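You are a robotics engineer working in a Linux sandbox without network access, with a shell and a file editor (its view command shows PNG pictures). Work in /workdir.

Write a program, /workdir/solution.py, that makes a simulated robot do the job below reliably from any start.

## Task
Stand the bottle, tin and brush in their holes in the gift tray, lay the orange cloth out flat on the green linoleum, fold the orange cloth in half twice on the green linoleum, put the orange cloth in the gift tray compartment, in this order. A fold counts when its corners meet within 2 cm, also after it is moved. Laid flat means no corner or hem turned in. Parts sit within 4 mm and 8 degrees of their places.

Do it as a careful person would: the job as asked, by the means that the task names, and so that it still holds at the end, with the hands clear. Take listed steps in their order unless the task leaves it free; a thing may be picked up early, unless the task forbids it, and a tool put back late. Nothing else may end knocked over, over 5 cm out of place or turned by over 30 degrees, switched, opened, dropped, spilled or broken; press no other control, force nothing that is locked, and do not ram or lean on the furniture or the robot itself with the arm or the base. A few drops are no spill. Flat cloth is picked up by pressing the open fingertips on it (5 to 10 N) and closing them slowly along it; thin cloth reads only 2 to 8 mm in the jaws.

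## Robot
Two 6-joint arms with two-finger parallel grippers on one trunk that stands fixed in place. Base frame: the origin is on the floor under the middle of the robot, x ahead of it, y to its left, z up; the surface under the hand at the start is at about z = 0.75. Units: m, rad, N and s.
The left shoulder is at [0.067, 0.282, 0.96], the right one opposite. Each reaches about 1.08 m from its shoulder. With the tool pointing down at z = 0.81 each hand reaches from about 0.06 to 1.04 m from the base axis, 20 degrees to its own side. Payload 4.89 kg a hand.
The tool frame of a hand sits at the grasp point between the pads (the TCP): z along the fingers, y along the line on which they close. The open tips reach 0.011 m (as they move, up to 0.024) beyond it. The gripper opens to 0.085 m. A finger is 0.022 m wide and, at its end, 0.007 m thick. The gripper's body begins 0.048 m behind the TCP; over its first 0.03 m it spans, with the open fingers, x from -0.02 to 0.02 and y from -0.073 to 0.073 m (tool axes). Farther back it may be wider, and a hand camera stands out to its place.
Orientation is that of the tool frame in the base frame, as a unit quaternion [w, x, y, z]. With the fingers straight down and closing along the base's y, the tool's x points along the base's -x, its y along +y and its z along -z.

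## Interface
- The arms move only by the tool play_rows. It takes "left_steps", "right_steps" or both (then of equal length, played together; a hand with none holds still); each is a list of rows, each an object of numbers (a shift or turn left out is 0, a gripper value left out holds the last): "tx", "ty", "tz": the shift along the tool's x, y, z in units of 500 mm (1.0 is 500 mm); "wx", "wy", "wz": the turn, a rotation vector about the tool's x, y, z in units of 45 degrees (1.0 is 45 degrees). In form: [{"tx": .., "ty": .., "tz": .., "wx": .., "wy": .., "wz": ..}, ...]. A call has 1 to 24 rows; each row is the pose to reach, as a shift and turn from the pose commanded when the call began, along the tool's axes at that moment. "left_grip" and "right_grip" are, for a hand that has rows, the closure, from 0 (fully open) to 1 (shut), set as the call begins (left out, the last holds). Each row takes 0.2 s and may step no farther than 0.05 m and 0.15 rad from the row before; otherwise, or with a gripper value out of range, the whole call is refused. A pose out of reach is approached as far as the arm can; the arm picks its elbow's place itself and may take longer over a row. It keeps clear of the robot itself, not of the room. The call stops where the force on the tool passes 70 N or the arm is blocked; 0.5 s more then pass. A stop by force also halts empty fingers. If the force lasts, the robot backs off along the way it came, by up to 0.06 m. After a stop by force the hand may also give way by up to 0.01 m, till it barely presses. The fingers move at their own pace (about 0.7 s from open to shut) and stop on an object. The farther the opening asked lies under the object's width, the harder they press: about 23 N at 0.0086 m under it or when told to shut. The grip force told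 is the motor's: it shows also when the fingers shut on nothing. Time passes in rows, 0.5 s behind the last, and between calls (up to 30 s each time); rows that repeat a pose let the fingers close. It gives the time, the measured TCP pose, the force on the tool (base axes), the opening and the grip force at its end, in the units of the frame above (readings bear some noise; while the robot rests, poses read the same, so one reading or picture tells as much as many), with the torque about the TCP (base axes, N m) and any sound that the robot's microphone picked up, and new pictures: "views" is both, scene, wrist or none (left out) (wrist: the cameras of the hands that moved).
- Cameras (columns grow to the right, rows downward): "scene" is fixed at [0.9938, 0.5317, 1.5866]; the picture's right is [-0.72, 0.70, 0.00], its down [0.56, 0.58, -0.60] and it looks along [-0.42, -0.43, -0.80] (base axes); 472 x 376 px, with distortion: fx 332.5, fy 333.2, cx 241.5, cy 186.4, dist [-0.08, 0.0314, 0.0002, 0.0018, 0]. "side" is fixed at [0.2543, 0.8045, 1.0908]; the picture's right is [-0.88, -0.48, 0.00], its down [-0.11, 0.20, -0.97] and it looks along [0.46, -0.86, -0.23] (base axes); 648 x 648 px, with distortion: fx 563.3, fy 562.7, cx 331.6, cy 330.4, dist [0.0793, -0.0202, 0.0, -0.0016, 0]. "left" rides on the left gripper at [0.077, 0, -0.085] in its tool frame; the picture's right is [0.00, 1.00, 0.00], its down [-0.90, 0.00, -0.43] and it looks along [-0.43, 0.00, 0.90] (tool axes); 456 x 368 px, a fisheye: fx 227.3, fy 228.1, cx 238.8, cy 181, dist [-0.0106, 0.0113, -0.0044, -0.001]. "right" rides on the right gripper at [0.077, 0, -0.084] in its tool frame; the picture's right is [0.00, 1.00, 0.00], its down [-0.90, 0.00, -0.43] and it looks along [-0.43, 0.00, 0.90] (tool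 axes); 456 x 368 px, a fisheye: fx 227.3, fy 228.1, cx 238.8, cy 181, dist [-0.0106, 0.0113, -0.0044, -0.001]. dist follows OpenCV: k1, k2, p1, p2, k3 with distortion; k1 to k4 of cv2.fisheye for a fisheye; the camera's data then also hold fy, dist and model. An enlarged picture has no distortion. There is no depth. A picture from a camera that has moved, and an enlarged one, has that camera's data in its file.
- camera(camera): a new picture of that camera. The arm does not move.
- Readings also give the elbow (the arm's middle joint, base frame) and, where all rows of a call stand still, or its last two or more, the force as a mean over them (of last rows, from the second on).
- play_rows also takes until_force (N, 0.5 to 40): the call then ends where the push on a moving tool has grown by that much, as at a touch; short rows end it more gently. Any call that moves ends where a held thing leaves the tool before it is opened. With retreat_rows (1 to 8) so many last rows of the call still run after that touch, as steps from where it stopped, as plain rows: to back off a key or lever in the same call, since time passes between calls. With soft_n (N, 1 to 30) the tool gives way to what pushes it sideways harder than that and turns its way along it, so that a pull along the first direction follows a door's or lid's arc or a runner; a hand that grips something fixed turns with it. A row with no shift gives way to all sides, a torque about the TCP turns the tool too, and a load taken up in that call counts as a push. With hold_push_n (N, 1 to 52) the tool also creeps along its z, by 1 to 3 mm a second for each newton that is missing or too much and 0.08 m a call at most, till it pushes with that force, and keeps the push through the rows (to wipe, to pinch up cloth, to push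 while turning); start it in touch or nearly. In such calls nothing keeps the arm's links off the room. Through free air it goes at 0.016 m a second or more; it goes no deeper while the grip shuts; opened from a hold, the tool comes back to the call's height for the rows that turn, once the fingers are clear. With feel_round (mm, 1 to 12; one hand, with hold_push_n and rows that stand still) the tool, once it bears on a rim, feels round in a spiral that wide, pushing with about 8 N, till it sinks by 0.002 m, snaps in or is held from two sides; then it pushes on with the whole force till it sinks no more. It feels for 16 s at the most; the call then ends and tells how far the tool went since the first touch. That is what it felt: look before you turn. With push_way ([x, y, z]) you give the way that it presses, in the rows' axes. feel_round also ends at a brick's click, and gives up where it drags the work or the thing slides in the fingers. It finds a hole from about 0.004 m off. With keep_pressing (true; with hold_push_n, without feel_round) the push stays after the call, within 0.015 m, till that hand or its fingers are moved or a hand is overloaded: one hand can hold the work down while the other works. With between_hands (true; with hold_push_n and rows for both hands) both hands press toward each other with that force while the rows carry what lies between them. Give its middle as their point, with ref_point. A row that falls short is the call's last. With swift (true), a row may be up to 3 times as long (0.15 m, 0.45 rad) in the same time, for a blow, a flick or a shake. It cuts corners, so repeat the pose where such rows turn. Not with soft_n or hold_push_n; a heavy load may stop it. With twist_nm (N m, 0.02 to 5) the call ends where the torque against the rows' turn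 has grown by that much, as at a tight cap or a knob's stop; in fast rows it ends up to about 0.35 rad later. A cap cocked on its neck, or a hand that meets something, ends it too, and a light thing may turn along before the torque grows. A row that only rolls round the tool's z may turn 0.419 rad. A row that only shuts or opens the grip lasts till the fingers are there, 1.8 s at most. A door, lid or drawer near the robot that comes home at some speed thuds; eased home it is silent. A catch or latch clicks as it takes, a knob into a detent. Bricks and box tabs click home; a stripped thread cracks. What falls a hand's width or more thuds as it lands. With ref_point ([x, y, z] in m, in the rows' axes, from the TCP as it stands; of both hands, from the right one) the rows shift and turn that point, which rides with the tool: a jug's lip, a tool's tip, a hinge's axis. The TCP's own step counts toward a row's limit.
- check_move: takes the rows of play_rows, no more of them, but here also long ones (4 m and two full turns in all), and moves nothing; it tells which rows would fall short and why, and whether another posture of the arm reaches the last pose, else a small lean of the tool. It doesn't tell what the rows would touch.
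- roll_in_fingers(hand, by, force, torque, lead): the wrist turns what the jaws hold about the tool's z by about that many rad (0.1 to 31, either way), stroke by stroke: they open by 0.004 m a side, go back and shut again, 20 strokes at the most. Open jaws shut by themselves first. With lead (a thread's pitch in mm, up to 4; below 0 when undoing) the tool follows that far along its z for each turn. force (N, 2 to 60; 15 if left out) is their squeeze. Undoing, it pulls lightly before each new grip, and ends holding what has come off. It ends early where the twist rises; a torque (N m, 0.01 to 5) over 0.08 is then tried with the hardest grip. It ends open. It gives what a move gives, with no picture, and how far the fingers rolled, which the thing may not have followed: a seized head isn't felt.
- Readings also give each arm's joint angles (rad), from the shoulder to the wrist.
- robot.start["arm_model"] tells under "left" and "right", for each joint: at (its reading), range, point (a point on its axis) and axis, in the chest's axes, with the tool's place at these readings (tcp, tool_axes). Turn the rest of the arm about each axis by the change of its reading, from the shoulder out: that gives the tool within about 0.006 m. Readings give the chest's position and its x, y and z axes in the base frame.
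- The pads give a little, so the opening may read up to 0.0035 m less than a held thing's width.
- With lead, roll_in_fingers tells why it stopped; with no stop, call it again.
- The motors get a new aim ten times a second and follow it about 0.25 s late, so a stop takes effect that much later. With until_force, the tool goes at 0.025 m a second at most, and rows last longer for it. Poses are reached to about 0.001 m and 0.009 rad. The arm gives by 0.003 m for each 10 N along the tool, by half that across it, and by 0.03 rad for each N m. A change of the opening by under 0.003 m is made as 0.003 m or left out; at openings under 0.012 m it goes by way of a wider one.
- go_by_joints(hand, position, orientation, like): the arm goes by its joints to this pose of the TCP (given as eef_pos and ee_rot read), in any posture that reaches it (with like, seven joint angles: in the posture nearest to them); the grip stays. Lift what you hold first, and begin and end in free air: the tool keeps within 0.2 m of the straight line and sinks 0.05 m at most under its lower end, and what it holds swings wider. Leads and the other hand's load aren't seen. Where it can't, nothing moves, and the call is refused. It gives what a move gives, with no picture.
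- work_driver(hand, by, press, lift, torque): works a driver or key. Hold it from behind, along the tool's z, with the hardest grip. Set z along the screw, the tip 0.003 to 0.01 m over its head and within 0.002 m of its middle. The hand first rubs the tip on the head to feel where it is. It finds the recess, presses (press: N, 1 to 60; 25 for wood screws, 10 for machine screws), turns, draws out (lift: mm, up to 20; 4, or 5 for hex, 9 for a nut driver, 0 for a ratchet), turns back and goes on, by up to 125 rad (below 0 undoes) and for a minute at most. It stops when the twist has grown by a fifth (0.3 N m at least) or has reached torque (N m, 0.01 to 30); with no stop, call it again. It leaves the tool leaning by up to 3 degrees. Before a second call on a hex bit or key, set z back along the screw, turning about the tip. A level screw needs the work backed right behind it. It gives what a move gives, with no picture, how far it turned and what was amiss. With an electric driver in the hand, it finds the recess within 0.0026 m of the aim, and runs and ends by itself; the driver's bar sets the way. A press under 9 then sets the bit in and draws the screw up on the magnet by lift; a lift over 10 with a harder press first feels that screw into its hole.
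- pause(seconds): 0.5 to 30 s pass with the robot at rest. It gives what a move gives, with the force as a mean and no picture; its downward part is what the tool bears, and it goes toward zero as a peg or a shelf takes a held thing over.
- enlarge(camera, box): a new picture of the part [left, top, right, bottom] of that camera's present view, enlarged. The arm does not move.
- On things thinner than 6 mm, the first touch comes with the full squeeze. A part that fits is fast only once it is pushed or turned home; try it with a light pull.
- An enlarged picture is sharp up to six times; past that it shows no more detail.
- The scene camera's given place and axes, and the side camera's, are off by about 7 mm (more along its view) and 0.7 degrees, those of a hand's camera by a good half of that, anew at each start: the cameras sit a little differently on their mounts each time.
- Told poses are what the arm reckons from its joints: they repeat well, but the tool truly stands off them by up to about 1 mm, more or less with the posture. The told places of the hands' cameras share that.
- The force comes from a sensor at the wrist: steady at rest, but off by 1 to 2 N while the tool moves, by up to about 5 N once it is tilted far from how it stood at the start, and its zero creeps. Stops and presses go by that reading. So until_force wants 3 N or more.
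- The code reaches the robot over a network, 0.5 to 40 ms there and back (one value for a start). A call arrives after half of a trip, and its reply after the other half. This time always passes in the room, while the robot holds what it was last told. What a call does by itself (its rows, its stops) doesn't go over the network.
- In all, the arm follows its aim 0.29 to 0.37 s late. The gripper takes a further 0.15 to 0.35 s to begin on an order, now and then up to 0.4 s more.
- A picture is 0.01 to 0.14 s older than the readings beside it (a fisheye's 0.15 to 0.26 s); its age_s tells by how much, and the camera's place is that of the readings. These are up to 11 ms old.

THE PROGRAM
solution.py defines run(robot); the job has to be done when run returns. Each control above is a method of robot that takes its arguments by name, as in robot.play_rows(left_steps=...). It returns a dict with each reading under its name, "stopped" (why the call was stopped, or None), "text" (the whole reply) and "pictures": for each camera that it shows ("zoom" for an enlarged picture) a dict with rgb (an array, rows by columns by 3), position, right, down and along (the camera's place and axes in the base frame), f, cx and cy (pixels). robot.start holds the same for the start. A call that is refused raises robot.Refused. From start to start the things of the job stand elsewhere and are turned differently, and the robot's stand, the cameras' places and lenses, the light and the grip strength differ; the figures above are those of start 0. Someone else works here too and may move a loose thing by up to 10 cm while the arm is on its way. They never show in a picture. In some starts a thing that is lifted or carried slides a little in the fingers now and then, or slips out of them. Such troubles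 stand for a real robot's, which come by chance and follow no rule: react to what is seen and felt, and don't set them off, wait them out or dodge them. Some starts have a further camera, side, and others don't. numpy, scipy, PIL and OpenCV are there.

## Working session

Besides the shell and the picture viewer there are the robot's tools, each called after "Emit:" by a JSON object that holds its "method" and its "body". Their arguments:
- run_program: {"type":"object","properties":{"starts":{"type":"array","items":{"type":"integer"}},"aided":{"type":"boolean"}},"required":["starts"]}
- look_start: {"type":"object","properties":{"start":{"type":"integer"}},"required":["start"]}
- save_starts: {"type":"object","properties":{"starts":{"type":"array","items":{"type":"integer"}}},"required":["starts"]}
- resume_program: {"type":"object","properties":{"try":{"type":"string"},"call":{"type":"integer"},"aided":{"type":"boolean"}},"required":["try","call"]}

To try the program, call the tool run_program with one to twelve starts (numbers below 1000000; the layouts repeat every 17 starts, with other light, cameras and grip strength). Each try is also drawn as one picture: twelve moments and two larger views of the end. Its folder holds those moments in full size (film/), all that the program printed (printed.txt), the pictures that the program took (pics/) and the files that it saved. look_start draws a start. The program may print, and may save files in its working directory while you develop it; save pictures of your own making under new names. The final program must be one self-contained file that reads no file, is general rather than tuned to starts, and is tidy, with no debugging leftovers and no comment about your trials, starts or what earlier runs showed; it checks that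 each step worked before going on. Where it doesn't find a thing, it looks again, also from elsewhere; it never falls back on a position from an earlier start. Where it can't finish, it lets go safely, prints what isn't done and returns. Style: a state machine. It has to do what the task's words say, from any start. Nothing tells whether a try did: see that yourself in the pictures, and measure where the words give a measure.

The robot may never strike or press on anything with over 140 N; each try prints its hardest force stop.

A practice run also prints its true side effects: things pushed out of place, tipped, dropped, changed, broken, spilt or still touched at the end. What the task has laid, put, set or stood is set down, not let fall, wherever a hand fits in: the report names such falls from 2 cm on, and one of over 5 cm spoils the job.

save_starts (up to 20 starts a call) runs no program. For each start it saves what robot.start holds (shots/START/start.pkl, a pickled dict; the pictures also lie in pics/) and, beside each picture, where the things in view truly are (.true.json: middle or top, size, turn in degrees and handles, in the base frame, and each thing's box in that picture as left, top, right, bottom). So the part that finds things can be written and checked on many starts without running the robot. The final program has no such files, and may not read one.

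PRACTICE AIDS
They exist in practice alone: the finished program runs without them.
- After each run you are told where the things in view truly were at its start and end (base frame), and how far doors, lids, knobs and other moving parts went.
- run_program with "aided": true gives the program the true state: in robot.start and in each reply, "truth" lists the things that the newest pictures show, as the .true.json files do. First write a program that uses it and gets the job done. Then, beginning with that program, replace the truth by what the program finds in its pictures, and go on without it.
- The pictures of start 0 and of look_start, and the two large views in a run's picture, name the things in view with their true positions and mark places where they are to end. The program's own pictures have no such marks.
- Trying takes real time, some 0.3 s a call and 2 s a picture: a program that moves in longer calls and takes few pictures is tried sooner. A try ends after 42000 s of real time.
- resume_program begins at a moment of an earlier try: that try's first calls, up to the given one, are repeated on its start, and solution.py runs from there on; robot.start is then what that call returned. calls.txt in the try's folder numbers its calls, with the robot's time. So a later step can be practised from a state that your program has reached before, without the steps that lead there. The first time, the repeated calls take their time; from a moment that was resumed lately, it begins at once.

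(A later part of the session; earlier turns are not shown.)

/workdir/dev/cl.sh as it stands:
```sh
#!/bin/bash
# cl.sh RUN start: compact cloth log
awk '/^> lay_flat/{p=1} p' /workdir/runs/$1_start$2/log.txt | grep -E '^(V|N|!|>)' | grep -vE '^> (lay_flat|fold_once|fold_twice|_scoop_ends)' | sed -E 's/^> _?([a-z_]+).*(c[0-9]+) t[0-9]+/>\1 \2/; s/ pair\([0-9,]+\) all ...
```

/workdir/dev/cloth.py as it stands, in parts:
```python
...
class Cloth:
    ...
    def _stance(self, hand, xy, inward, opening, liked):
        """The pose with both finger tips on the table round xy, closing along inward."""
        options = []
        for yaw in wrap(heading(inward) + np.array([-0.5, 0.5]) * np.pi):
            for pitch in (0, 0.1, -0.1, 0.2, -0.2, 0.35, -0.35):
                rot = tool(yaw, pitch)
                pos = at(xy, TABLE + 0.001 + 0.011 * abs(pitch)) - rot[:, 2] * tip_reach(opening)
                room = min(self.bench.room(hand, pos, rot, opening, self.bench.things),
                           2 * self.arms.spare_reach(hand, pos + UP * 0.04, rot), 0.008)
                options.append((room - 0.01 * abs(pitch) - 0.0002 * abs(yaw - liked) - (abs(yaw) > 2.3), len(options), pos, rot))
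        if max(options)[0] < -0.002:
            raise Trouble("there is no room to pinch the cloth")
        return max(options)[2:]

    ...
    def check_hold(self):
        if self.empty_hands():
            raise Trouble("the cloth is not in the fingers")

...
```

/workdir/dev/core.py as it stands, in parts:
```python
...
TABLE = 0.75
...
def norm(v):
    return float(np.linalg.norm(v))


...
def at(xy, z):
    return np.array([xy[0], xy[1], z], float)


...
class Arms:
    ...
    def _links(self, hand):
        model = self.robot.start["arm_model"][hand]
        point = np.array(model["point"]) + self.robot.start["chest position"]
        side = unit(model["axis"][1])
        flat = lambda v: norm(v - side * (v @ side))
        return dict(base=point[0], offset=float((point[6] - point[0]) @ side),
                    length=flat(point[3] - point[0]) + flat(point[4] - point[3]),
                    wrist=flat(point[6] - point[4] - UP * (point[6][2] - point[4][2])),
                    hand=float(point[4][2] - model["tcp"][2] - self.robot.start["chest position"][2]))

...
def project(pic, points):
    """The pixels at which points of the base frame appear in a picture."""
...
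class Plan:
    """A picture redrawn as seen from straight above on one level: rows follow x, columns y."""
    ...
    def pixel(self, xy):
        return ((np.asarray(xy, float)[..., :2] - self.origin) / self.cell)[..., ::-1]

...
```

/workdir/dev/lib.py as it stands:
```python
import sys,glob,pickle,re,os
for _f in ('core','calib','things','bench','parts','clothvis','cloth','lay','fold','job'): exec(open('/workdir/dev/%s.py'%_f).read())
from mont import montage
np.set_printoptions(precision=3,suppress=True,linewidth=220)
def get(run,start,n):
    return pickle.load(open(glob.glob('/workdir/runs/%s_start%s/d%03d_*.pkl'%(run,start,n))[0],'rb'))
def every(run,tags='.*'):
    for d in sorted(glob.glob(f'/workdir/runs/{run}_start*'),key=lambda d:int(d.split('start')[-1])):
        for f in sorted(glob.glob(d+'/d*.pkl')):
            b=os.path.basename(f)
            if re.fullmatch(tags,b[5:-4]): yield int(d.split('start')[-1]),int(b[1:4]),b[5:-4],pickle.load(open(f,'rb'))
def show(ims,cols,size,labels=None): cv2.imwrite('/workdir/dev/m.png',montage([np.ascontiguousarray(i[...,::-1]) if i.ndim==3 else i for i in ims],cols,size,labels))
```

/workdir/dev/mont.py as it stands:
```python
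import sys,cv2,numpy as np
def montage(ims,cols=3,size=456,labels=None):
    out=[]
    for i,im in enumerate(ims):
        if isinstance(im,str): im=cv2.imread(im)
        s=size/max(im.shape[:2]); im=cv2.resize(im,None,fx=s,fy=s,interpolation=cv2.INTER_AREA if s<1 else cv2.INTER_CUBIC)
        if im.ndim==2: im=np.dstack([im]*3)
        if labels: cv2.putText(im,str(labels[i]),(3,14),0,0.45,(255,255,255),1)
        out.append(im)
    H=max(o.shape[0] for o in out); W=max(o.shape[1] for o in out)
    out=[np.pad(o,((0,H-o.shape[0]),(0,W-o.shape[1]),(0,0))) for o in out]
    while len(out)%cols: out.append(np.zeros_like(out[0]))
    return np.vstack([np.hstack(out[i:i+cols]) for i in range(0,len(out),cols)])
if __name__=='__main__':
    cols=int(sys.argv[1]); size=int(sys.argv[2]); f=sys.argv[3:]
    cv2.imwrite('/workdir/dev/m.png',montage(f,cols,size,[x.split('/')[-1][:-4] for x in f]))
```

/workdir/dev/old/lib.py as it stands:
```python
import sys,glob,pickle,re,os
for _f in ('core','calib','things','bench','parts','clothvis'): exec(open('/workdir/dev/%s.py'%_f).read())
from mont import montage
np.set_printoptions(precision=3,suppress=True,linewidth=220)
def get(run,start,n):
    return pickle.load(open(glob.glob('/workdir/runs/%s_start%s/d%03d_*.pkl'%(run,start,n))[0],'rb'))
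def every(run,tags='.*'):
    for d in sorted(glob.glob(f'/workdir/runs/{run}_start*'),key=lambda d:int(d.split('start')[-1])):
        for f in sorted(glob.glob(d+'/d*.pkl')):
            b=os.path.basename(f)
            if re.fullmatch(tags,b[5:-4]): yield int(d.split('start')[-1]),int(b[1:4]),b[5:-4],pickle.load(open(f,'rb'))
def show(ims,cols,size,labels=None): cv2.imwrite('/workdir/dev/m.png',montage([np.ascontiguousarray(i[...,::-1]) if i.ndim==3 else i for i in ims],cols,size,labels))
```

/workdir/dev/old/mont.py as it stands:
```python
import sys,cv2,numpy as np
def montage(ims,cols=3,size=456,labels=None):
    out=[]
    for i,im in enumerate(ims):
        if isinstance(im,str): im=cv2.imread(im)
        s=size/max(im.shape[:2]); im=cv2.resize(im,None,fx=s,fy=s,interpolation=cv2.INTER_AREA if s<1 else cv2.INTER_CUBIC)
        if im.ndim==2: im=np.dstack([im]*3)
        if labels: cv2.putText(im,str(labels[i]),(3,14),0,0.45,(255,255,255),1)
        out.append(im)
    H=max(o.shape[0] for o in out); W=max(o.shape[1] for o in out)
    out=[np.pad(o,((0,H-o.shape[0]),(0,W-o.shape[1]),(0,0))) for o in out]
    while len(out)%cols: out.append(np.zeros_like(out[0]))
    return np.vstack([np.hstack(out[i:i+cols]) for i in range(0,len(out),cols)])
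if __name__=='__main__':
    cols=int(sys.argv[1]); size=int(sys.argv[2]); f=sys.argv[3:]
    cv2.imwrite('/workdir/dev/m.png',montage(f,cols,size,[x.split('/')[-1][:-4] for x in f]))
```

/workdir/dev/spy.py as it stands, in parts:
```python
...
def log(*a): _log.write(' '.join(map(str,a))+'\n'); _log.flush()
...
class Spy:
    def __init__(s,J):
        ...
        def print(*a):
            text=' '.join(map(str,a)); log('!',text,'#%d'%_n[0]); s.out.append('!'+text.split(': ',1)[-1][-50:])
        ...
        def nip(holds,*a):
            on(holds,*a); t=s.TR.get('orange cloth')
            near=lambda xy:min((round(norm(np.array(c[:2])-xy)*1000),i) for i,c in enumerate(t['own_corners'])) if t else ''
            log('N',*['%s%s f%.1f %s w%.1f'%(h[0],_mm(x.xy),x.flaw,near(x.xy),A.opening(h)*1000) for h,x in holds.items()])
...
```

```bash
cd /workdir/runs; for s in 55 56 57 58 59 60 61 62; do echo "== $s $(grep VAR 026_start$s/log.txt)"; /workdir/dev/cl.sh 026 $s | grep -v ' hid$' | sed -E 's/ top[0-9]+//; s/ f[0-9.]+ \(/ (/g; s/the cloth is not in the fingers/MISS/; s/there is no room to pinch the cloth/NOROOM/; s/([lr])\([0-9,-]+\) \(/\1(/g' | cut -c1-170; done
```

```text
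== 55 VAR heap 0 lead 0

V #50 lo0.21 z(1,1,1,30) a0.206 s(217,73,231,72) c(23,11,15,1) b39  >glide c106
V #51 lo0.22 z(1,1,1,6) a0.230 s(198,85,223,81) c(23,12,15,6) b37  >lay_roughly c114 N l(35, 2) w2.1 N r(36, 3) w2.4
V #54 lo0.84 z(1,8,16,2) a0.801 s(218,271,242,268) c(1,1,2,1) b8  >lay_by_hem c140 N l(27, 1) w2.1 r(28, 0) w1.5
V #56 lo0.97 z(8,1,1,9) a0.933 s(269,273,266,269) c(1,10,4,5) b7  >smooth c155
V #57 lo0.95 z(5,1,1,1) a0.904 s(268,266,263,270) c(0,14,5,0) b10  >lay_by_hem c167 N l(27, 2) w2.4 r(25, 3) w2.7
V #59 lo0.96 z(1,14,14,8) a0.934 s(270,270,265,273) c(13,2,3,5) b9  >smooth c182
V #60 lo0.99 z(1,13,11,7) a0.949 s(271,274,271,272) c(0,1,1,3) b4  >fold c194 >glide c194
V #61 lo0.98 z(1,13,5,-7) a0.930 s(263,270,269,274) c(3,1,2,3) b4 
V #63 lo0.50 z(1,11,10,7) a0.485 s(136,276,134,275) c(2,1,1,2) b4  >fold c213 >glide c213
V #64 lo0.50 z(1,9,8,6) a0.484 s(274,137,275,135) c(2,1,2,0) b5  >glide c221
V #65 lo0.51 z(1,3,2,6) a0.477 s(271,137,270,136) c(4,2,2,1) b6 
V #67 lo0.29 z(1,4,2,3) pair(2,1) all(24,24) a0.273 s(150,148,145,144) c(4,15,3,4) b13  >stow c240 >lay_roughly c240 N l(10, 2) w2.4 N r(130, 1) w3.6
V #69 lo0.24 z(1,1,10,5) a0.227 s(134,128,121,143) c(11,12,15,3) b19  >lay_roughly c264 N l(44, 1) w3.6 N r(34, 0) w2.4
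V #72 lo0.58 z(2,15,13,18) a0.561 s(197,180,200,258) c(6,33,22,3) b33  >draw_out c290 N l(38, 0) w2.1 >let_go c298
V #73 lo0.25 z(4,1,1,1) a0.229 s(78,205,79,184) c(9,3,4,14) b26  >lay_roughly c304 N l(41, 1) w6.9 N r(55, 2) w2.4
V #75 lo0.28 z(7,1,4,1) a0.262 s(85,245,93,247) c(14,10,16,10) b28  >glide c328
V #76 lo0.31 z(8,1,4,2) a0.281 s(91,246,97,250) c(13,9,9,10) b33  >lay_roughly c336 N l(27, 1) w6.0 N r(34, 2) w2.4
V #79 lo0.25 z(5,16,21,18) a0.225 s(67,263,63,263) c(1,22,3,13) b17  >glide c362
V #80 lo0.30 z(3,12,18,9) a0.273 s(72,229,105,271) c(1,16,15,11) b40  >glide c370 ! LIMIT lay_flat #80
== 56 VAR heap 1 lead 0

V #58 lo0.28 z(1,1,1,1) a0.270 s(104,195,111,226) c(8,38,13,12) b38  >glide c114
V #59 lo0.28 z(1,1,1,1) a0.265 s(188,163,169,139) c(3,15,13,63) b53  >lay_roughly c122 N l(36, 2) w1.9 N r(36, 3) w2.4
V #63 lo0.88 z(1,2,1,14) a0.882 s(234,274,273,319) c(45,12,4,5) b60  >glide c150
V #64 lo0.93 z(1,2,1,14) a0.922 s(205,295,270,326) c(6,27,4,5) b52  >glide c158
V #65 lo0.74 z(1,2,1,14) a0.714 s(242,255,234,212) c(3,6,9,17) b18  >lay_by_hem c166 ! NOROOM. #65 >let_go c166
V #66 lo0.74 z(1,2,1,14) a0.714 s(242,255,233,213) c(4,5,10,18) b19  >lay_by_hem c168 ! NOROOM. #66 >let_go c168
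V #67 lo0.74 z(1,2,1,14) a0.713 s(242,255,233,213) c(4,6,10,17) b18  >lay_by_hem c170 ! NOROOM. #67 >let_go c170
V #68 lo0.74 z(1,2,1,14) a0.714 s(242,255,233,213) c(4,6,10,17) b18  >draw_out c172 N l(35, 1) w2.4 >let_go c180
V #69 lo0.36 z(1,17,4,1) a0.357 s(158,194,144,153) c(1,14,15,21) b22  >lay_roughly c186 N l(82, 1) w6.5 N r(46, 3) w3.2
V #72 lo0.66 z(1,-22,-6,14) a0.628 s(237,206,246,184) c(11,11,4,7) b29  >glide c212
V #73 lo0.69 z(1,7,1,5) a0.672 s(246,212,255,191) c(8,20,11,8) b24  >lay_roughly c220 N l(35, 0) w1.9 N r(35, 3) w3.2
V #75 lo0.84 z(11,7,1,1) a0.814 s(248,267,267,233) c(6,6,10,8) b19  >lay_by_hem c244 N l(24, 1) w2.4 r(23, 2) w1.9
V #77 lo0.96 z(1,4,7,18) a0.937 s(266,273,273,270) c(1,16,7,9) b11  >smooth c259
V #78 lo0.98 z(1,3,4,17) a0.956 s(273,273,273,274) c(1,17,7,8) b12  >lay_by_hem c272 N l(26, 0) w2.9 r(26, 3) w2.4
V #80 lo0.94 z(13,6,1,1) a0.932 s(261,275,262,277) c(6,2,4,2) b5  >smooth c287
V #83 lo0.67 z(-140,7,14,1) a0.633 s(254,260,218,241) c(15,0,1,76) b62  >glide c303
V #86 lo0.78 z(-85,7,19,33) a0.780 s(189,398,231,359) c(106,47,0,21) b102 hid >glide c315 ! LIMIT lay_flat #86
== 57 VAR heap 1 lead 1

V #44 lo0.22 z(1,1,1,15) a0.209 s(219,68,236,71) c(22,7,13,1) b40  >glide c90
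V #45 lo0.25 z(1,1,1,1) a0.265 s(183,100,229,100) c(31,17,14,4) b37  >lay_roughly c97 N l(35, 2) w1.5 N r(35, 3) w2.5
V #49 lo0.88 z(1,2,1,-2) a0.848 s(264,260,264,244) c(10,1,7,0) b13  >glide c125
V #50 lo0.85 z(1,2,1,18) a0.824 s(272,244,258,239) c(17,1,7,1) b12  >lay_roughly c132 N l(35, 1) w1.9 ! NOROOM. #50 >let_go c140
V #51 lo0.85 z(1,7,1,18) a0.822 s(274,234,271,242) c(17,1,12,1) b12  >lay_roughly c144 N l(33, 1) w2.8 ! NOROOM. #51 >let_go c152
V #52 lo0.85 z(1,16,1,18) a0.831 s(274,239,273,242) c(17,1,16,0) b12  >lay_roughly c156 N l(33, 1) w4.0 ! NOROOM. #52 >let_go c164
V #53 lo0.86 z(1,10,1,18) a0.830 s(275,240,271,242) c(17,0,16,1) b12  >draw_out c168 N l(33, 2) w1.9 >let_go c176
V #54 lo0.29 z(3,9,2,8) a0.280 s(129,167,106,208) c(11,31,12,8) b39  >lay_roughly c182 N l(84, 2) w3.1 N r(36, 0) w1.5
V #58 lo0.35 z(4,9,-34,1) a0.328 s(128,214,135,246) c(0,59,10,10) b48  >glide c210
V #59 lo0.42 z(1,9,-4,1) a0.392 s(142,205,145,253) c(5,51,13,2) b41  >lay_roughly c217 N l(36, 3) w2.8 N r(37, 0) w1.5
V #62 lo0.35 z(3,35,1,35) a0.324 s(58,303,90,290) c(13,11,17,20) b30  >glide c243
V #63 lo0.35 z(3,27,1,23) a0.328 s(68,299,95,277) c(20,9,18,21) b34  >glide c251
V #64 lo0.36 z(3,21,1,29) a0.342 s(87,297,104,254) c(32,6,19,23) b35  >lay_roughly c261 N l(73, 2) w2.5 N r(35, 0) w1.9
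V #66 lo0.54 z(15,8,9,2) a0.520 s(160,247,161,289) c(4,61,36,2) b47  >lay_roughly c285 N l(59, 3) w8.4 N r(112, 1) w0.0 ! MISS. #66 >let_go c300
V #67 lo0.49 z(4,3,7,2) a0.460 s(131,241,137,296) c(0,55,27,1) b42  >lay_roughly c305 N l(47, 1) w2.8 N r(101, 0) w2.5
V #69 lo0.59 z(1,12,1,7) a0.571 s(198,250,197,205) c(35,14,5,5) b39  >lay_roughly c329 N l(35, 2) w1.5 N r(35, 3) w2.8
V #71 lo0.79 z(1,10,9,2) a0.769 s(210,274,229,260) c(10,4,13,4) b10  >lay_roughly c353 N l(36, 1) w2.8 N r(36, 0) w1.5 ! LIMIT lay_flat #72
== 58 VAR heap 0 lead 1

V #48 lo0.29 z(1,1,1,1) a0.266 s(106,204,99,232) c(3,37,15,15) b39  >glide c97
V #49 lo0.29 z(1,1,1,1) a0.273 s(169,168,153,157) c(6,3,2,54) b57  >lay_roughly c104 N l(36, 2) w2.0 N r(36, 3) w2.7
V #53 lo0.90 z(1,2,-3,10) a0.873 s(250,268,272,255) c(12,5,4,5) b18  >glide c132
V #54 lo0.96 z(1,2,3,16) a0.939 s(269,272,272,272) c(10,1,5,4) b7  >smooth c140
V #55 lo1.00 z(1,2,4,16) a0.972 s(276,276,276,277) c(7,2,2,1) b5  >lay_by_hem c152 N l(10, 1) w0.0 r(27, 0) w1.5 ! MISS. #55 >let_go c158
V #56 lo0.98 z(5,2,4,16) a0.956 s(269,272,273,278) c(8,2,2,1) b5  >lay_by_hem c163 N l(32, 1) w2.7 r(33, 0) w2.0
V #58 lo0.97 z(10,13,1,1) a0.943 s(269,278,265,274) c(3,8,2,0) b5  >smooth c179
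V #59 lo0.99 z(3,12,1,1) a0.963 s(274,277,272,276) c(1,5,2,1) b4  >fold c191 >glide c191
V #60 lo1.00 z(-16,1,1,1) a0.957 s(270,276,273,277) c(9,5,2,2) b7  >glide c199
V #61 lo1.00 z(-18,-4,1,1) a0.947 s(268,275,270,277) c(10,5,2,3) b7 
V #63 lo0.53 z(5,1,1,1) a0.510 s(148,284,134,281) c(2,9,2,2) b8  >fold c218 >glide c218
V #64 lo0.53 z(5,1,1,1) a0.511 s(278,150,281,137) c(2,0,9,1) b9  >glide c226
V #65 lo0.53 z(5,-4,-5,1) a0.510 s(278,150,280,137) c(3,1,10,3) b9 
V #67 lo0.28 z(7,9,8,1) pair(34,33) all(34,34) a0.275 s(141,150,146,148) c(2,4,10,4) b9  >stow c244 >lay_roughly c244 N l(36, 0) w3.2 N r(113, 3) w2.7
V #69 lo0.32 z(28,45,39,1) a0.309 s(193,98,209,126) c(1,22,11,8) b22  >lay_roughly c268 N l(36, 3) w2.4 N r(98, 1) w2.4
V #72 lo0.31 z(8,4,10,1) a0.296 s(126,195,114,181) c(7,7,9,18) b13  >glide c294
V #73 lo0.32 z(7,4,11,2) a0.308 s(124,201,113,188) c(10,6,9,17) b12  >lay_roughly c301 N l(31, 3) w2.4 N r(109, 1) w2.4
V #75 lo0.30 z(2,6,8,1) a0.287 s(115,212,139,195) c(54,9,0,19) b45  >glide c325
V #76 lo0.30 z(2,1,1,1) a0.278 s(114,206,141,179) c(54,9,4,17) b47  >lay_roughly c333 N l(39, 0) w3.2 N r(37, 2) w2.4
V #78 lo0.20 z(1,13,22,1) a0.179 s(97,132,107,150) c(14,10,22,9) b17  >glide c357
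V #79 lo0.30 z(1,5,1,1) a0.293 s(97,180,133,212) c(8,13,4,15) b15  >draw_out c364 N l(104, 0) w2.4 >let_go c372 ! LIMIT lay_flat #79
== 59 VAR heap 0 lead 1

V #43 lo0.19 z(1,1,1,40) a0.192 s(67,207,76,221) c(10,17,16,11) b31  >glide c87
V #44 lo0.20 z(1,1,1,10) a0.189 s(61,195,77,203) c(9,13,13,3) b26  >lay_roughly c97 N l(38, 2) w1.9 N r(31, 3) w1.9
V #46 lo0.74 z(1,1,4,1) a0.723 s(247,228,266,216) c(3,8,3,1) b29  >glide c121
V #47 lo0.66 z(1,1,4,9) a0.632 s(182,257,223,236) c(7,6,2,5) b14  >lay_by_hem c129 N l(27, 2) w2.6 r(28, 1) w1.9
V #49 lo0.98 z(3,12,8,1) a0.950 s(273,273,271,271) c(4,1,11,1) b7  >smooth c144
V #50 lo1.00 z(3,9,1,1) a0.977 s(274,277,276,276) c(1,0,4,2) b3  >fold c156 >glide c156
V #51 lo1.00 z(3,6,-11,1) a0.954 s(271,274,272,277) c(0,0,4,8) b6 
V #53 lo0.50 z(3,2,6,1) a0.481 s(134,278,134,277) c(0,3,3,1) b5  >fold c174 >glide c174
V #54 lo0.50 z(3,2,5,1) a0.486 s(277,136,275,136) c(2,1,3,3) b7  >glide c181
V #55 lo0.50 z(3,2,3,-12) a0.483 s(275,136,273,136) c(2,1,3,0) b7 
V #57 lo0.27 z(1,1,7,11) pair(15,11) all(17,16) a0.255 s(139,142,140,140) c(3,5,2,4) b5  >stow c199 >glide c199
V #58 lo0.27 z(1,1,6,12) pair(15,10) all(18,15) a0.259 s(141,140,143,143) c(1,3,1,6) b5  >glide c206 >slide c211 >scoop_corner c222 >lay_in c228 >tidy_up c234
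V #63 lo0.27 z(6,6,14,21) pair(17,15) all(19,15) a0.246 s(136,139,136,140) c(3,2,4,1) b6  ! inside True [0.136 0.139 0.136 0.14 ] True #64
== 60 VAR heap 0 lead 0

V #50 lo0.27 z(1,1,1,1) a0.266 s(97,191,105,219) c(3,31,15,13) b28  >glide c103
V #51 lo0.27 z(1,1,1,1) a0.269 s(94,185,107,213) c(6,28,15,13) b31  >lay_roughly c111 N l(36, 2) w1.9 N r(36, 3) w2.8
V #55 lo0.91 z(1,3,-8,14) a0.866 s(237,272,264,256) c(9,2,3,6) b9  >glide c139
V #56 lo0.96 z(1,3,1,13) a0.923 s(265,273,268,269) c(19,1,3,5) b13  >glide c147
V #57 lo0.94 z(1,3,1,13) a0.909 s(257,269,272,268) c(18,1,3,4) b12  >smooth c154
V #58 lo1.00 z(1,3,3,18) a0.969 s(275,276,275,274) c(14,2,1,0) b10  >lay_by_hem c166 N l(15, 1) w1.5 r(27, 0) w1.5
V #60 lo0.98 z(11,14,1,1) a0.948 s(271,276,270,272) c(1,17,2,6) b12  >smooth c181
V #61 lo0.97 z(1,3,1,1) a0.923 s(267,272,271,268) c(2,18,1,3) b13  >lay_by_hem c193 N l(29, 2) w2.8 r(23, 3) w2.5
V #63 lo0.98 z(4,2,15,13) a0.944 s(270,275,268,274) c(21,1,3,4) b15  >smooth c208
V #64 lo1.00 z(2,2,10,14) a0.962 s(274,276,272,274) c(4,1,2,1) b4  >fold c220 >glide c220
V #65 lo0.99 z(2,2,6,8) a0.941 s(265,273,270,275) c(4,1,3,1) b5 
V #67 lo0.51 z(1,3,1,1) a0.488 s(138,279,135,277) c(3,5,5,0) b4  >fold c239 >glide c239
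V #68 lo0.51 z(1,3,1,1) a0.486 s(276,137,276,136) c(2,4,5,5) b4  >glide c246
V #69 lo0.51 z(1,-9,-2,1) a0.484 s(274,137,274,136) c(2,4,5,4) b4 
V #71 lo0.26 z(1,8,10,1) pair(13,13) all(26,25) a0.252 s(140,138,141,138) c(1,1,4,5) b4  >stow c265 >glide c265
V #72 lo0.27 z(1,8,11,1) pair(12,12) all(24,23) a0.252 s(142,138,141,138) c(4,4,1,1) b4  >glide c272 >slide c277 >scoop_corner c288 >lay_in c294 >tidy_up c300
V #77 lo0.26 z(7,15,22,8) pair(13,10) all(24,23) a0.246 s(137,136,139,140) c(4,2,1,7) b6  ! inside True [0.137 0.136 0.139 0.14 ] True #78
== 61 VAR heap 1 lead 1

V #68 lo0.28 z(1,1,1,1) a0.270 s(97,199,107,229) c(0,27,16,16) b31  >glide c155
V #69 lo0.28 z(1,1,1,1) a0.268 s(107,191,109,224) c(1,35,19,16) b35  >lay_roughly c164 N l(36, 2) w1.9 N r(36, 3) w2.4
V #73 lo0.83 z(1,2,-54,13) a0.780 s(231,272,220,267) c(15,1,4,5) b11  >glide c192
V #74 lo0.97 z(1,2,2,12) a0.939 s(272,272,269,271) c(20,0,5,4) b14  >glide c199
V #75 lo0.98 z(1,2,2,12) a0.941 s(270,270,272,272) c(20,0,5,4) b15  >smooth c207
V #76 lo1.00 z(1,2,3,15) a0.979 s(278,276,276,276) c(5,1,3,0) b4  >fold c220 >glide c220
V #77 lo1.00 z(1,2,-6,13) a0.961 s(274,274,270,278) c(5,1,3,3) b3 
V #79 lo0.49 z(1,2,1,2) a0.493 s(136,279,137,279) c(1,4,4,0) b4  >fold c238 >glide c238
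V #80 lo0.51 z(1,2,1,2) a0.496 s(277,138,277,138) c(2,1,4,4) b6  >glide c245
V #81 lo0.52 z(1,-5,-6,2) a0.492 s(274,138,275,138) c(2,2,4,4) b6 
V #83 lo0.27 z(1,2,4,3) pair(12,12) all(25,25) a0.259 s(143,140,143,139) c(3,0,4,5) b6  >stow c264 >glide c264
V #84 lo0.28 z(1,3,3,3) pair(13,13) all(24,24) a0.258 s(144,139,143,140) c(4,4,2,1) b3  >glide c271 >slide c277 >scoop_corner c288 >lay_in c294 >tidy_up c300
V #89 lo0.26 z(6,8,8,7) pair(12,12) all(23,23) a0.251 s(139,139,140,140) c(4,0,1,5) b5  ! inside True [0.139 0.139 0.14  0.14 ] True #90
== 62 VAR heap 1 lead 0

V #76 lo0.21 z(1,1,1,2) a0.192 s(102,167,77,210) c(2,37,4,2) b34  >glide c149
V #77 lo0.21 z(1,1,1,2) a0.197 s(106,155,79,199) c(2,24,4,3) b31  >lay_roughly c157 N l(35, 2) w2.1 N r(35, 3) w3.7
V #81 lo0.96 z(1,5,-2,10) a0.912 s(268,269,266,266) c(9,1,4,4) b6  >glide c185
V #82 lo0.95 z(1,5,1,11) a0.911 s(266,270,267,266) c(9,1,3,3) b7  >smooth c194
V #83 lo1.00 z(1,4,1,6) a0.963 s(276,274,273,275) c(3,1,1,1) b2  >glide c206
V #84 lo0.99 z(1,4,1,5) a0.946 s(271,270,273,274) c(4,1,1,1) b3  >fold c215 >glide c215
V #85 lo0.97 z(1,4,-8,-7) a0.919 s(260,271,266,273) c(3,1,1,2) b9 
V #87 lo0.49 z(1,1,1,7) a0.485 s(137,277,135,276) c(3,3,5,1) b5  >fold c234 >glide c234
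V #88 lo0.51 z(1,1,1,7) a0.490 s(275,138,276,137) c(2,2,3,4) b7  >glide c243
V #89 lo0.51 z(1,-5,-2,7) a0.485 s(273,137,273,137) c(2,2,3,2) b7 
V #91 lo0.26 z(1,5,4,5) pair(8,8) all(13,13) a0.252 s(140,140,139,139) c(2,5,2,4) b4  >stow c262 >glide c262
V #92 lo0.27 z(1,5,4,4) pair(7,7) all(12,12) a0.255 s(141,140,142,140) c(2,3,2,6) b5  >glide c270 >slide c275 >scoop_corner c286 >lay_in c292 >tidy_up c298
V #97 lo0.27 z(6,12,10,10) pair(7,6) all(11,10) a0.247 s(136,140,135,141) c(5,1,3,2) b5  ! inside True [0.136 0.14  0.135 0.141] True #98
```

```bash
cd /workdir/dev; export PYTHONPATH=$PYTHONPATH:/workdir/dev:/workdir; cat > pick.py <<'E'
"""pick.py RUN size cols half s:n ...: plan views round the cloth, with true corners"""
from lib import *
ims=[];L=[]
for a in sys.argv[5:]:
    s,n=map(int,a.split(':')); d=get(sys.argv[1],s,n); t=[x for x in d['truth'] if x['name']=='orange cloth'][0]
    c=np.array(t['own_corners']); half=float(sys.argv[4]); size=int(sys.argv[2])
    P=Plan(d['pic'],t['centre'][:2],half,TABLE+0.004,2*half/size); im=P.rgb.copy()
    for i,k in enumerate(c):
        e=d['pic']['position']; k=e+(k-e)*(e[2]-P.z)/(e[2]-k[2])
        u=tuple(P.pixel(k).round().astype(int)); cv2.circle(im,u,2,(0,0,255),-1); cv2.putText(im,str(i),u,0,.4,(255,255,255))
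    ims.append(im);L.append(a)
show(ims,int(sys.argv[3]),int(sys.argv[2]),L)
E
python3 pick.py 026 330 4 0.1 51:105 52:68 54:68 54:99 55:67 58:67 59:57 60:71 61:83 62:91 59:63 60:77
python3 - <<'E'
from lib import *
for s,n0,n in ((51,103,105),(52,66,68),(54,66,68),(54,97,99),(55,65,67),(58,65,67),(59,55,57),(60,69,71),(61,81,83),(62,89,91)):
    a,b=[np.array([x for x in get('026',s,k)['truth'] if x['name']=='orange cloth'][0]['own_corners']) for k in (n0,n)]
    o=np.argsort(-a[:,0]); ref=a[o[:2]].mean(0)*[1,1,0]+[0,0,.75]
    print(s,'before',((a[o]-ref)*1000).round().astype(int).tolist(),'after',((b[o]-ref)*1000).round().astype(int).tolist())
E
```

```text
51 before [[9, -15, 6], [-9, 15, 6], [-263, 3, -5], [-273, 9, -4]] after [[7, -17, 2], [-7, 13, 1], [7, 7, 12], [18, 11, 9]]
52 before [[0, -4, 5], [0, 5, 3], [-275, 2, -2], [-275, 5, 2]] after [[-9, -8, 1], [-10, 3, 1], [8, 5, 5], [10, 7, 3]]
54 before [[2, -6, 1], [-2, 6, 1], [-272, 7, -3], [-273, -1, -4]] after [[-11, -15, 1], [-14, -1, 1], [9, 8, 3], [7, 2, 4]]
54 before [[0, 7, 1], [-1, -7, 8], [-259, 3, -13], [-269, -12, -8]] after [[-14, -10, 1], [-16, -26, 2], [-6, 1, 9], [9, -10, 8]]
55 before [[0, 0, 6], [-1, 0, 1], [-271, 2, 2], [-276, -1, 3]] after [[-8, -11, 3], [-9, -12, 1], [7, 5, 2], [8, 5, 4]]
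58 before [[5, -16, 1], [-6, 16, 5], [-268, -1, -5], [-276, 8, -4]] after [[0, -18, 1], [-12, 13, 7], [7, -7, 8], [19, -3, 9]]
59 before [[0, 4, 2], [-1, -4, 3], [-273, -10, -12], [-274, 5, 3]] after [[-2, 2, 1], [-3, -5, 1], [8, -8, 11], [7, 8, 7]]
60 before [[1, -2, 1], [-1, 2, 1], [-271, 1, -2], [-273, -12, -9]] after [[-3, -2, 1], [-5, 1, 1], [11, -4, 10], [14, -16, 8]]
61 before [[1, 2, 2], [-1, -2, 1], [-271, 5, -6], [-276, -12, -5]] after [[-11, 4, 3], [-13, 1, 1], [8, 1, 4], [9, -11, 2]]
62 before [[1, -2, 1], [-1, 2, 7], [-270, 2, -2], [-274, -11, -5]] after [[-1, -3, 1], [-2, 1, 5], [10, 4, 4], [10, -4, 5]]
```

View /workdir/dev/m.png

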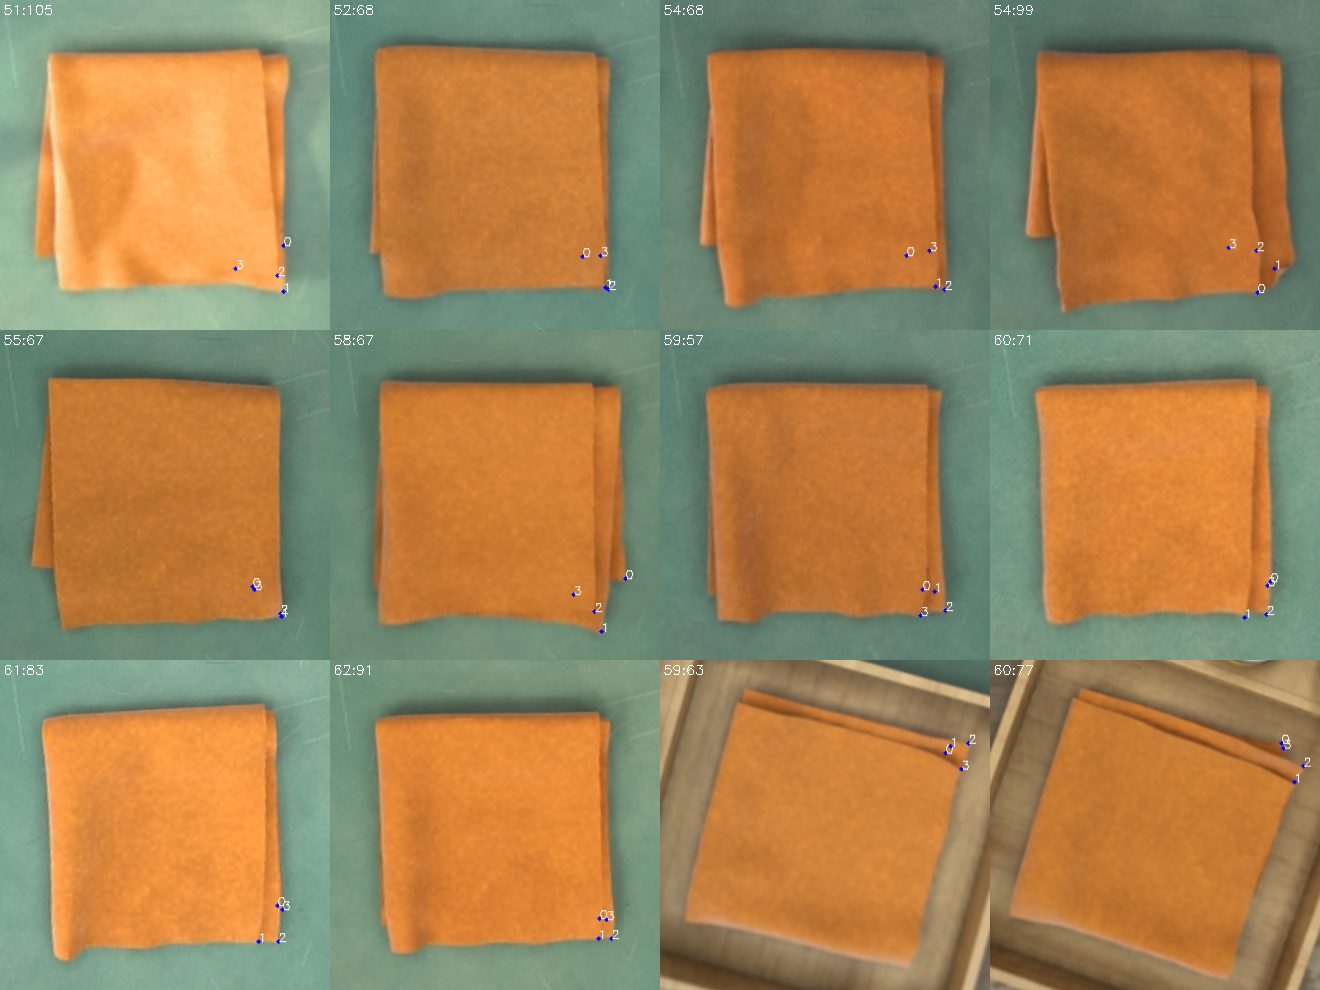

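```bash
cd /workdir/dev; export PYTHONPATH=$PYTHONPATH:/workdir/dev:/workdir; python3 - <<'E'
from lib import *
cl=lambda d:np.array([x for x in d['truth'] if x['name']=='orange cloth'][0]['own_corners'])
E=list(every('026','(glide|scoopends)_(side|closel)'))
for i,(s,n,t,d) in enumerate(E):
    if t=='scoopends_side' and i+1<len(E) and E[i+1][2]=='scoopends_closel':
        a,b,c=cl(E[i-1][3]),cl(d),cl(E[i+1][3]); o=np.argsort(-a[:,0]); f=lambda v:(v*1000).round().astype(int).tolist()
        print(s,n,'far: scoop',f((b-a)[o[:2],:2]),'flip',f((c-b)[o[:2],:2]),'near: scoop',f((b-a)[o[2:]]), 'y',f(a[o,1]))
E
grep -A22 -E '^> fold #65' ../runs/026_start55/log.txt | cut -c1-230; grep -A12 -E '^> _scoop_ends #6[0-5]' ../runs/026_start55/log.txt | cut -c1-230 | tail -13;  grep -A12 -E '^> _scoop_ends #84' ../runs/026_start53/log.txt | cut -c1-230
```

```text
51 100 far: scoop [[-3, -7], [-24, -8]] flip [[0, 0], [1, -1]] near: scoop [[-2, 3, 0], [3, 14, 23]] y [289, 16, 298, 24]
51 104 far: scoop [[-3, -3], [-2, -3]] flip [[1, 0], [4, 1]] near: scoop [[-3, 4, 15], [-2, 7, 18]] y [204, 233, 221, 227]
52 63 far: scoop [[-2, -1], [0, 0]] flip [[0, -1], [5, 3]] near: scoop [[-5, 3, 4], [-3, -1, 6]] y [-76, 195, 191, -83]
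52 67 far: scoop [[-11, -4], [-11, -4]] flip [[2, 0], [1, 2]] near: scoop [[-4, 2, 12], [-3, 3, 11]] y [117, 126, 123, 126]
53 81 far: scoop [[-1, -3], [-6, -5]] flip [[2, 0], [0, 1]] near: scoop [[0, 4, 22], [-7, 3, 22]] y [241, -26, 242, -32]
54 63 far: scoop [[-4, 0], [-2, 1]] flip [[-1, 0], [0, 1]] near: scoop [[-10, -2, -5], [-3, 5, 18]] y [22, 297, 24, 292]
54 67 far: scoop [[-14, -9], [-14, -8]] flip [[1, 0], [2, 1]] near: scoop [[-4, 3, 15], [-3, 4, 12]] y [215, 227, 228, 220]
54 94 far: scoop [[-10, -4], [-10, -6]] flip [[1, 0], [2, -2]] near: scoop [[-10, 0, -2], [-3, -7, 13]] y [292, 25, 289, 23]
54 98 far: scoop [[-15, -19], [-16, -20]] flip [[1, 3], [1, 0]] near: scoop [[1, -4, 20], [-4, 0, 14]] y [228, 215, 224, 210]
55 62 far: scoop [[-1, 0], [-1, 0]] flip [[-1, 0], [7, 3]] near: scoop [[-3, 0, 6], [-4, -2, 17]] y [-78, 193, 191, -82]
55 66 far: scoop [[-10, -12], [-9, -11]] flip [[2, 1], [1, -1]] near: scoop [[-2, 5, 10], [-3, 7, 8]] y [125, 125, 127, 124]
58 62 far: scoop [[-1, -9], [-25, -10]] flip [[0, -1], [2, 0]] near: scoop [[-9, 3, 27], [-2, 2, 12]] y [295, 19, 21, 297]
58 66 far: scoop [[-4, -4], [-4, -5]] flip [[-1, 2], [-2, 1]] near: scoop [[-5, 0, 12], [-5, 0, 15]] y [203, 236, 219, 227]
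59 52 far: scoop [[0, 0], [-2, 2]] flip [[-3, 0], [-2, 1]] near: scoop [[-2, -3, 5], [-4, 2, 22]] y [-80, 195, -83, 192]
59 56 far: scoop [[-2, -2], [-2, -2]] flip [[0, 0], [0, 0]] near: scoop [[-4, 3, 19], [-1, 3, 9]] y [126, 119, 112, 127]
60 66 far: scoop [[-1, -1], [-6, 1]] flip [[3, 0], [0, 0]] near: scoop [[-7, -7, 4], [-4, -10, 2]] y [-82, 191, 200, -72]
60 70 far: scoop [[-3, -1], [-3, -1]] flip [[-1, 1], [-1, 0]] near: scoop [[-2, 2, 13], [-6, 0, 15]] y [124, 127, 126, 113]
61 78 far: scoop [[-1, -2], [-3, 0]] flip [[0, 0], [-3, -1]] near: scoop [[-5, -8, -4], [-5, -5, 15]] y [-79, 196, -77, 194]
61 82 far: scoop [[-1, -2], [-1, -1]] flip [[-11, 4], [-11, 3]] near: scoop [[-3, 0, 17], [-3, 0, 11]] y [125, 122, 128, 111]
62 86 far: scoop [[-3, 1], [-1, -2]] flip [[-2, 0], [4, 0]] near: scoop [[-6, -4, 18], [-5, -3, 16]] y [194, -80, 199, -74]
62 90 far: scoop [[-2, -1], [-1, -1]] flip [[0, 0], [0, 0]] near: scoop [[-2, 1, 14], [-3, 2, 12]] y [123, 127, 127, 114]
> _scoop_ends #65 c229 t329
    c230 331.8 6 {'left_grip': 0.32, 'right_grip': 0.32, 'swift': True} l [0.503 0.143 0.837] F[ 1.5  0.4 -0.1] w58.5 r [ 0.505 -0.025  0.837] F[ 0.7 -5.3  4.9] w58.5  
    c231 333.4 5 {} l [0.522 0.094 0.75 ] F[ 1.   0.9 -0.5] w58.5 r [0.522 0.023 0.75 ] F[ 0.9 -6.6  4.9] w58.5  
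    c232 335.0 5 {'left_grip': 1.0, 'right_grip': 1.0} l [0.516 0.103 0.75 ] F[ 1.7 -4.9  2.1] w2.7 r [0.516 0.014 0.75 ] F[ 1.2 -0.6  5.2] w2.4  
    c234 340.5 24 {} l [0.75  0.1   0.807] F[ 0.6 -5.1  0.5] w2.7 r [0.749 0.012 0.808] F[2.1 1.  3.1] w2.4  
    c235 341.8 3 {} l [0.775 0.1   0.77 ] F[ 0.6 -5.6 -0.2] w2.7 r [0.776 0.012 0.77 ] F[2.2 2.  3.7] w2.4  
    c236 343.9 1 {'left_grip': 0.82, 'right_grip': 0.82} l [0.776 0.099 0.77 ] F[0.  1.4 0.4] w14.7 r [0.775 0.013 0.769] F[ 2.8 -4.7  3.3] w14.4  
    c237 345.1 3 {} l [0.788 0.135 0.773] F[-0.3  1.2  0.3] w14.7 r [ 0.79  -0.025  0.774] F[ 2.6 -5.1  3.1] w14.4  
    c238 346.3 2 {} l [0.789 0.135 0.854] F[0.3 1.3 0.3] w14.7 r [ 0.789 -0.025  0.854] F[ 2.8 -5.   3.3] w14.4  
    c239 349.9 10 {'left_grip': 0.0, 'right_grip': 0.0, 'swift': True} l [0.714 0.057 1.033] F[-0.6  0.   1.1] w85.2 r [ 0.541 -0.279  1.038] F[-0.7 -0.1  0.3] w84.9  
V #67 lo0.29 top18 z(1,4,2,3) pair(2,1) all(24,24) a0.273 s(150,148,145,144) c(4,15,3,4) b13 
> stow #67 c240 t350
> lay_flat #67 c240 t350
> _scoop_ends #84 c222 t282
    c223 284.1 6 {'left_grip': 0.32, 'right_grip': 0.32, 'swift': True} l [0.552 0.193 0.837] F[ 1.3  1.1 -0.8] w58.0 r [0.551 0.025 0.836] F[ 0.3  1.7 -2.5] w58.0  
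    c224 285.7 5 {} l [0.569 0.145 0.749] F[ 1.1  1.3 -0.5] w58.0 r [0.57  0.072 0.75 ] F[ 0.5  0.  -2. ] w58.0  
    c225 287.3 5 {'left_grip': 1.0, 'right_grip': 1.0} l [0.564 0.15  0.75 ] F[  2.  -12.5   4.1] w2.4 r [0.564 0.066 0.752] F[ 1.4 14.1  1.7] w2.4  
    c227 292.8 24 {} l [0.789 0.148 0.822] F[  1.4 -12.2   0. ] w2.4 r [0.787 0.065 0.82 ] F[-2.6 12.3 -2.4] w2.4  
    c228 294.2 3 {} l [0.829 0.148 0.77 ] F[  1.2 -12.1   0.7] w2.4 r [0.826 0.065 0.769] F[-1.3 12.3 -2.1] w2.4  
    c229 296.9 1 {'left_grip': 0.82, 'right_grip': 0.82} l [0.828 0.145 0.768] F[1.3 0.2 1.2] w15.6 r [0.826 0.068 0.769] F[-1.7 -0.3 -3.3] w15.6  
    c230 298.1 3 {} l [0.843 0.186 0.775] F[1.5 0.1 0.6] w15.6 r [0.839 0.027 0.774] F[-1.7  0.2 -3.3] w15.6  
    c231 299.1 2 {} l [0.843 0.186 0.855] F[1.2 0.4 0.3] w15.6 r [0.84  0.026 0.853] F[-0.9  0.3 -3. ] w15.6  
    c232 301.1 10 {'left_grip': 0.0, 'right_grip': 0.0, 'swift': True} l [0.825 0.176 0.9  ] F[ 1.1 -0.2  1. ] w84.8 r [ 0.764 -0.058  0.915] F[-1.4 -0.4 -1.9] w85.2  
! Trouble with the second fold: the left hand fell short of its place. #85
> let_go #85 c232 t301
> fold_twice #85 c232 t301
```

```bash
cd /workdir/dev; export PYTHONPATH=$PYTHONPATH:/workdir/dev:/workdir; python3 - <<'E'
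from lib import *
ims=[];L=[]
for s,n in ((51,100),(58,62),(54,94),(59,52),(55,66),(54,67),(54,98),(62,90)):
    d=get('026',s,n); p=d['pic']; c=np.array([x for x in d['truth'] if x['name']=='orange cloth'][0]['own_corners'])
    m=at((c[:,0].min()+0.04,c[:,1].mean()-(0.06 if np.ptp(c[:,1])<.1 else 0)),.755); u=project(p,m).astype(int); r=int(0.1*p['f']/norm(p['position']-m))
    im=cv2.resize(np.pad(p['rgb'],((200,200),(200,200),(0,0)))[u[1]-r+200:u[1]+r+200,u[0]-r+200:u[0]+r+200],(330,330),interpolation=cv2.INTER_CUBIC)
    for i,k in enumerate(c):
        q=tuple(((project(p,k)-u+r)*330/2/r).astype(int)); cv2.circle(im,q,2,(0,0,255),-1)
    ims.append(im);L.append('%d:%d'%(s,n))
show(ims,4,330,L)
E
```

```text
(no output)
```

View /workdir/dev/m.png

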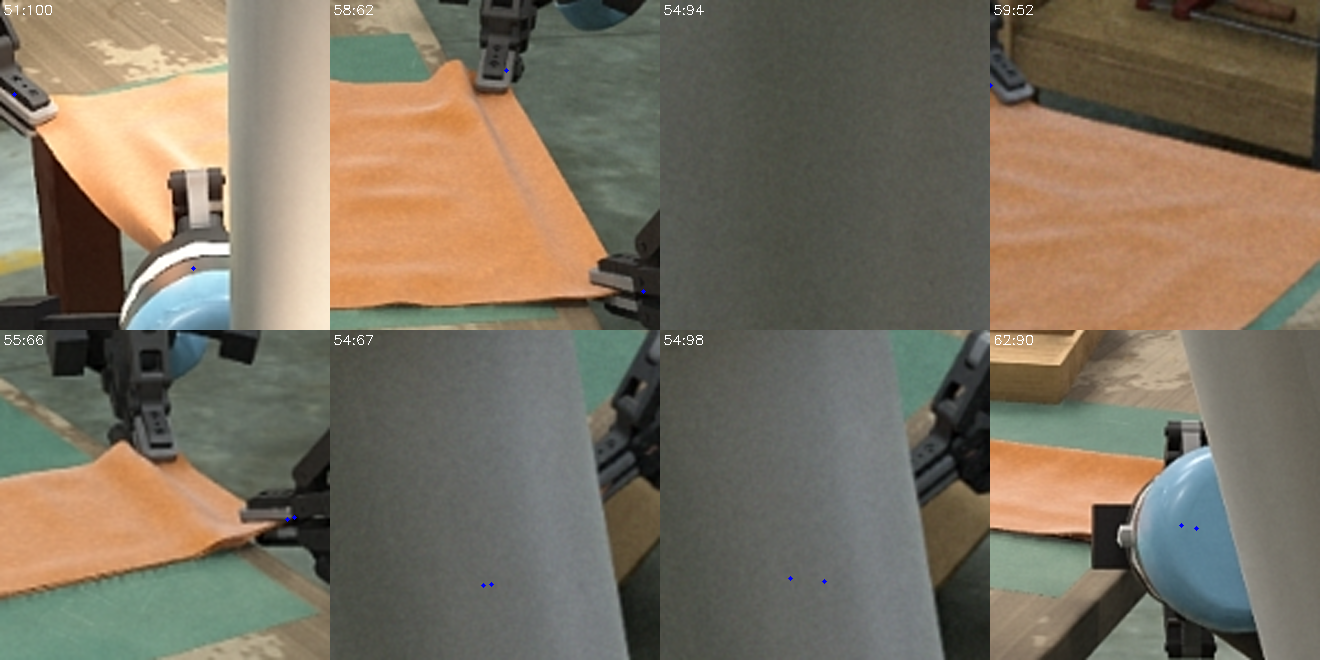

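```bash
cd /workdir/dev; export PYTHONPATH=$PYTHONPATH:/workdir/dev:/workdir; cat > fe.py <<'E'
"""fold errors"""
from lib import *
cl=lambda d:np.array([x for x in d['truth'] if x['name']=='orange cloth'][0]['own_corners'])
E=list(every(sys.argv[1],'(glide|scoopends)_closel')); f=lambda v:str((v*1000).round().astype(int).tolist()).replace(' ','')
for i,(s,n,t,d) in enumerate(E):
    if t=='scoopends_closel' and E[i-1][2]=='glide_closel':
        a,c=cl(E[i-1][3]),cl(d)
        if np.ptp(a[:,1])<.1: continue
        far=np.argsort(-a[:,0])[:2]; near=np.argsort(-a[:,0])[2:]; far=far[np.argsort(-a[far,1])]; near=near[np.argsort(-a[near,1])]
        v=re.search('lead .',open(glob.glob(f'../runs/{sys.argv[1]}_start{s}/log.txt')[0]).read())
        print(s,n,v and v[0],*['%s len %d z%d top-far0 %s drag %s |'%(h,1000*norm(a[far[k]]-a[near[k]]),1000*a[near[k],2]-750,f(c[near[k]]-a[far[k]]),f((c-a)[far[k]][:2])) for k,h in enumerate('LR')])
E
python3 fe.py 026;  python3 pick.py 026 330 4 0.16 51:101 58:63 59:53 60:67 61:79 62:87 54:64 54:95
```

```text
51 101 lead 0 L len 274 z9 top-far0 [3,2,2] drag [-3,-7] | R len 268 z-21 top-far0 [7,7,3] drag [-23,-9] |
52 64 lead 0 L len 270 z7 top-far0 [9,2,-3] drag [5,3] | R len 270 z3 top-far0 [7,-2,-5] drag [-2,-2] |
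53 82 lead 1 L len 265 z-14 top-far0 [-6,5,9] drag [1,-3] | R len 266 z-14 top-far0 [7,-1,-4] drag [-6,-4] |
54 64 lead 0 L len 275 z-7 top-far0 [6,1,-1] drag [-2,2] | R len 270 z13 top-far0 [8,4,0] drag [-5,0] |
54 95 lead 0 L len 272 z9 top-far0 [10,-9,0] drag [-9,-4] | R len 270 z-3 top-far0 [6,-10,-10] drag [-8,-8] |
55 63 lead 0 L len 268 z5 top-far0 [8,-1,-3] drag [6,3] | R len 273 z-7 top-far0 [-2,-1,6] drag [-2,0] |
58 63 lead 1 L len 273 z-4 top-far0 [7,-2,0] drag [-1,-10] | R len 264 z-18 top-far0 [11,0,4] drag [-23,-10] |
59 53 lead 1 L len 273 z-11 top-far0 [10,-2,5] drag [-4,3] | R len 272 z6 top-far0 [5,-1,-1] drag [-3,0] |
60 67 lead 0 L len 272 z6 top-far0 [6,-4,-1] drag [-6,1] | R len 274 z8 top-far0 [-1,-4,-1] drag [2,-1] |
61 79 lead 1 L len 272 z-6 top-far0 [10,-5,-1] drag [-6,-1] | R len 273 z13 top-far0 [1,-4,1] drag [-1,-2] |
62 87 lead 0 L len 273 z-8 top-far0 [8,-5,-3] drag [-5,1] | R len 273 z-7 top-far0 [7,-1,6] drag [3,-2] |
```

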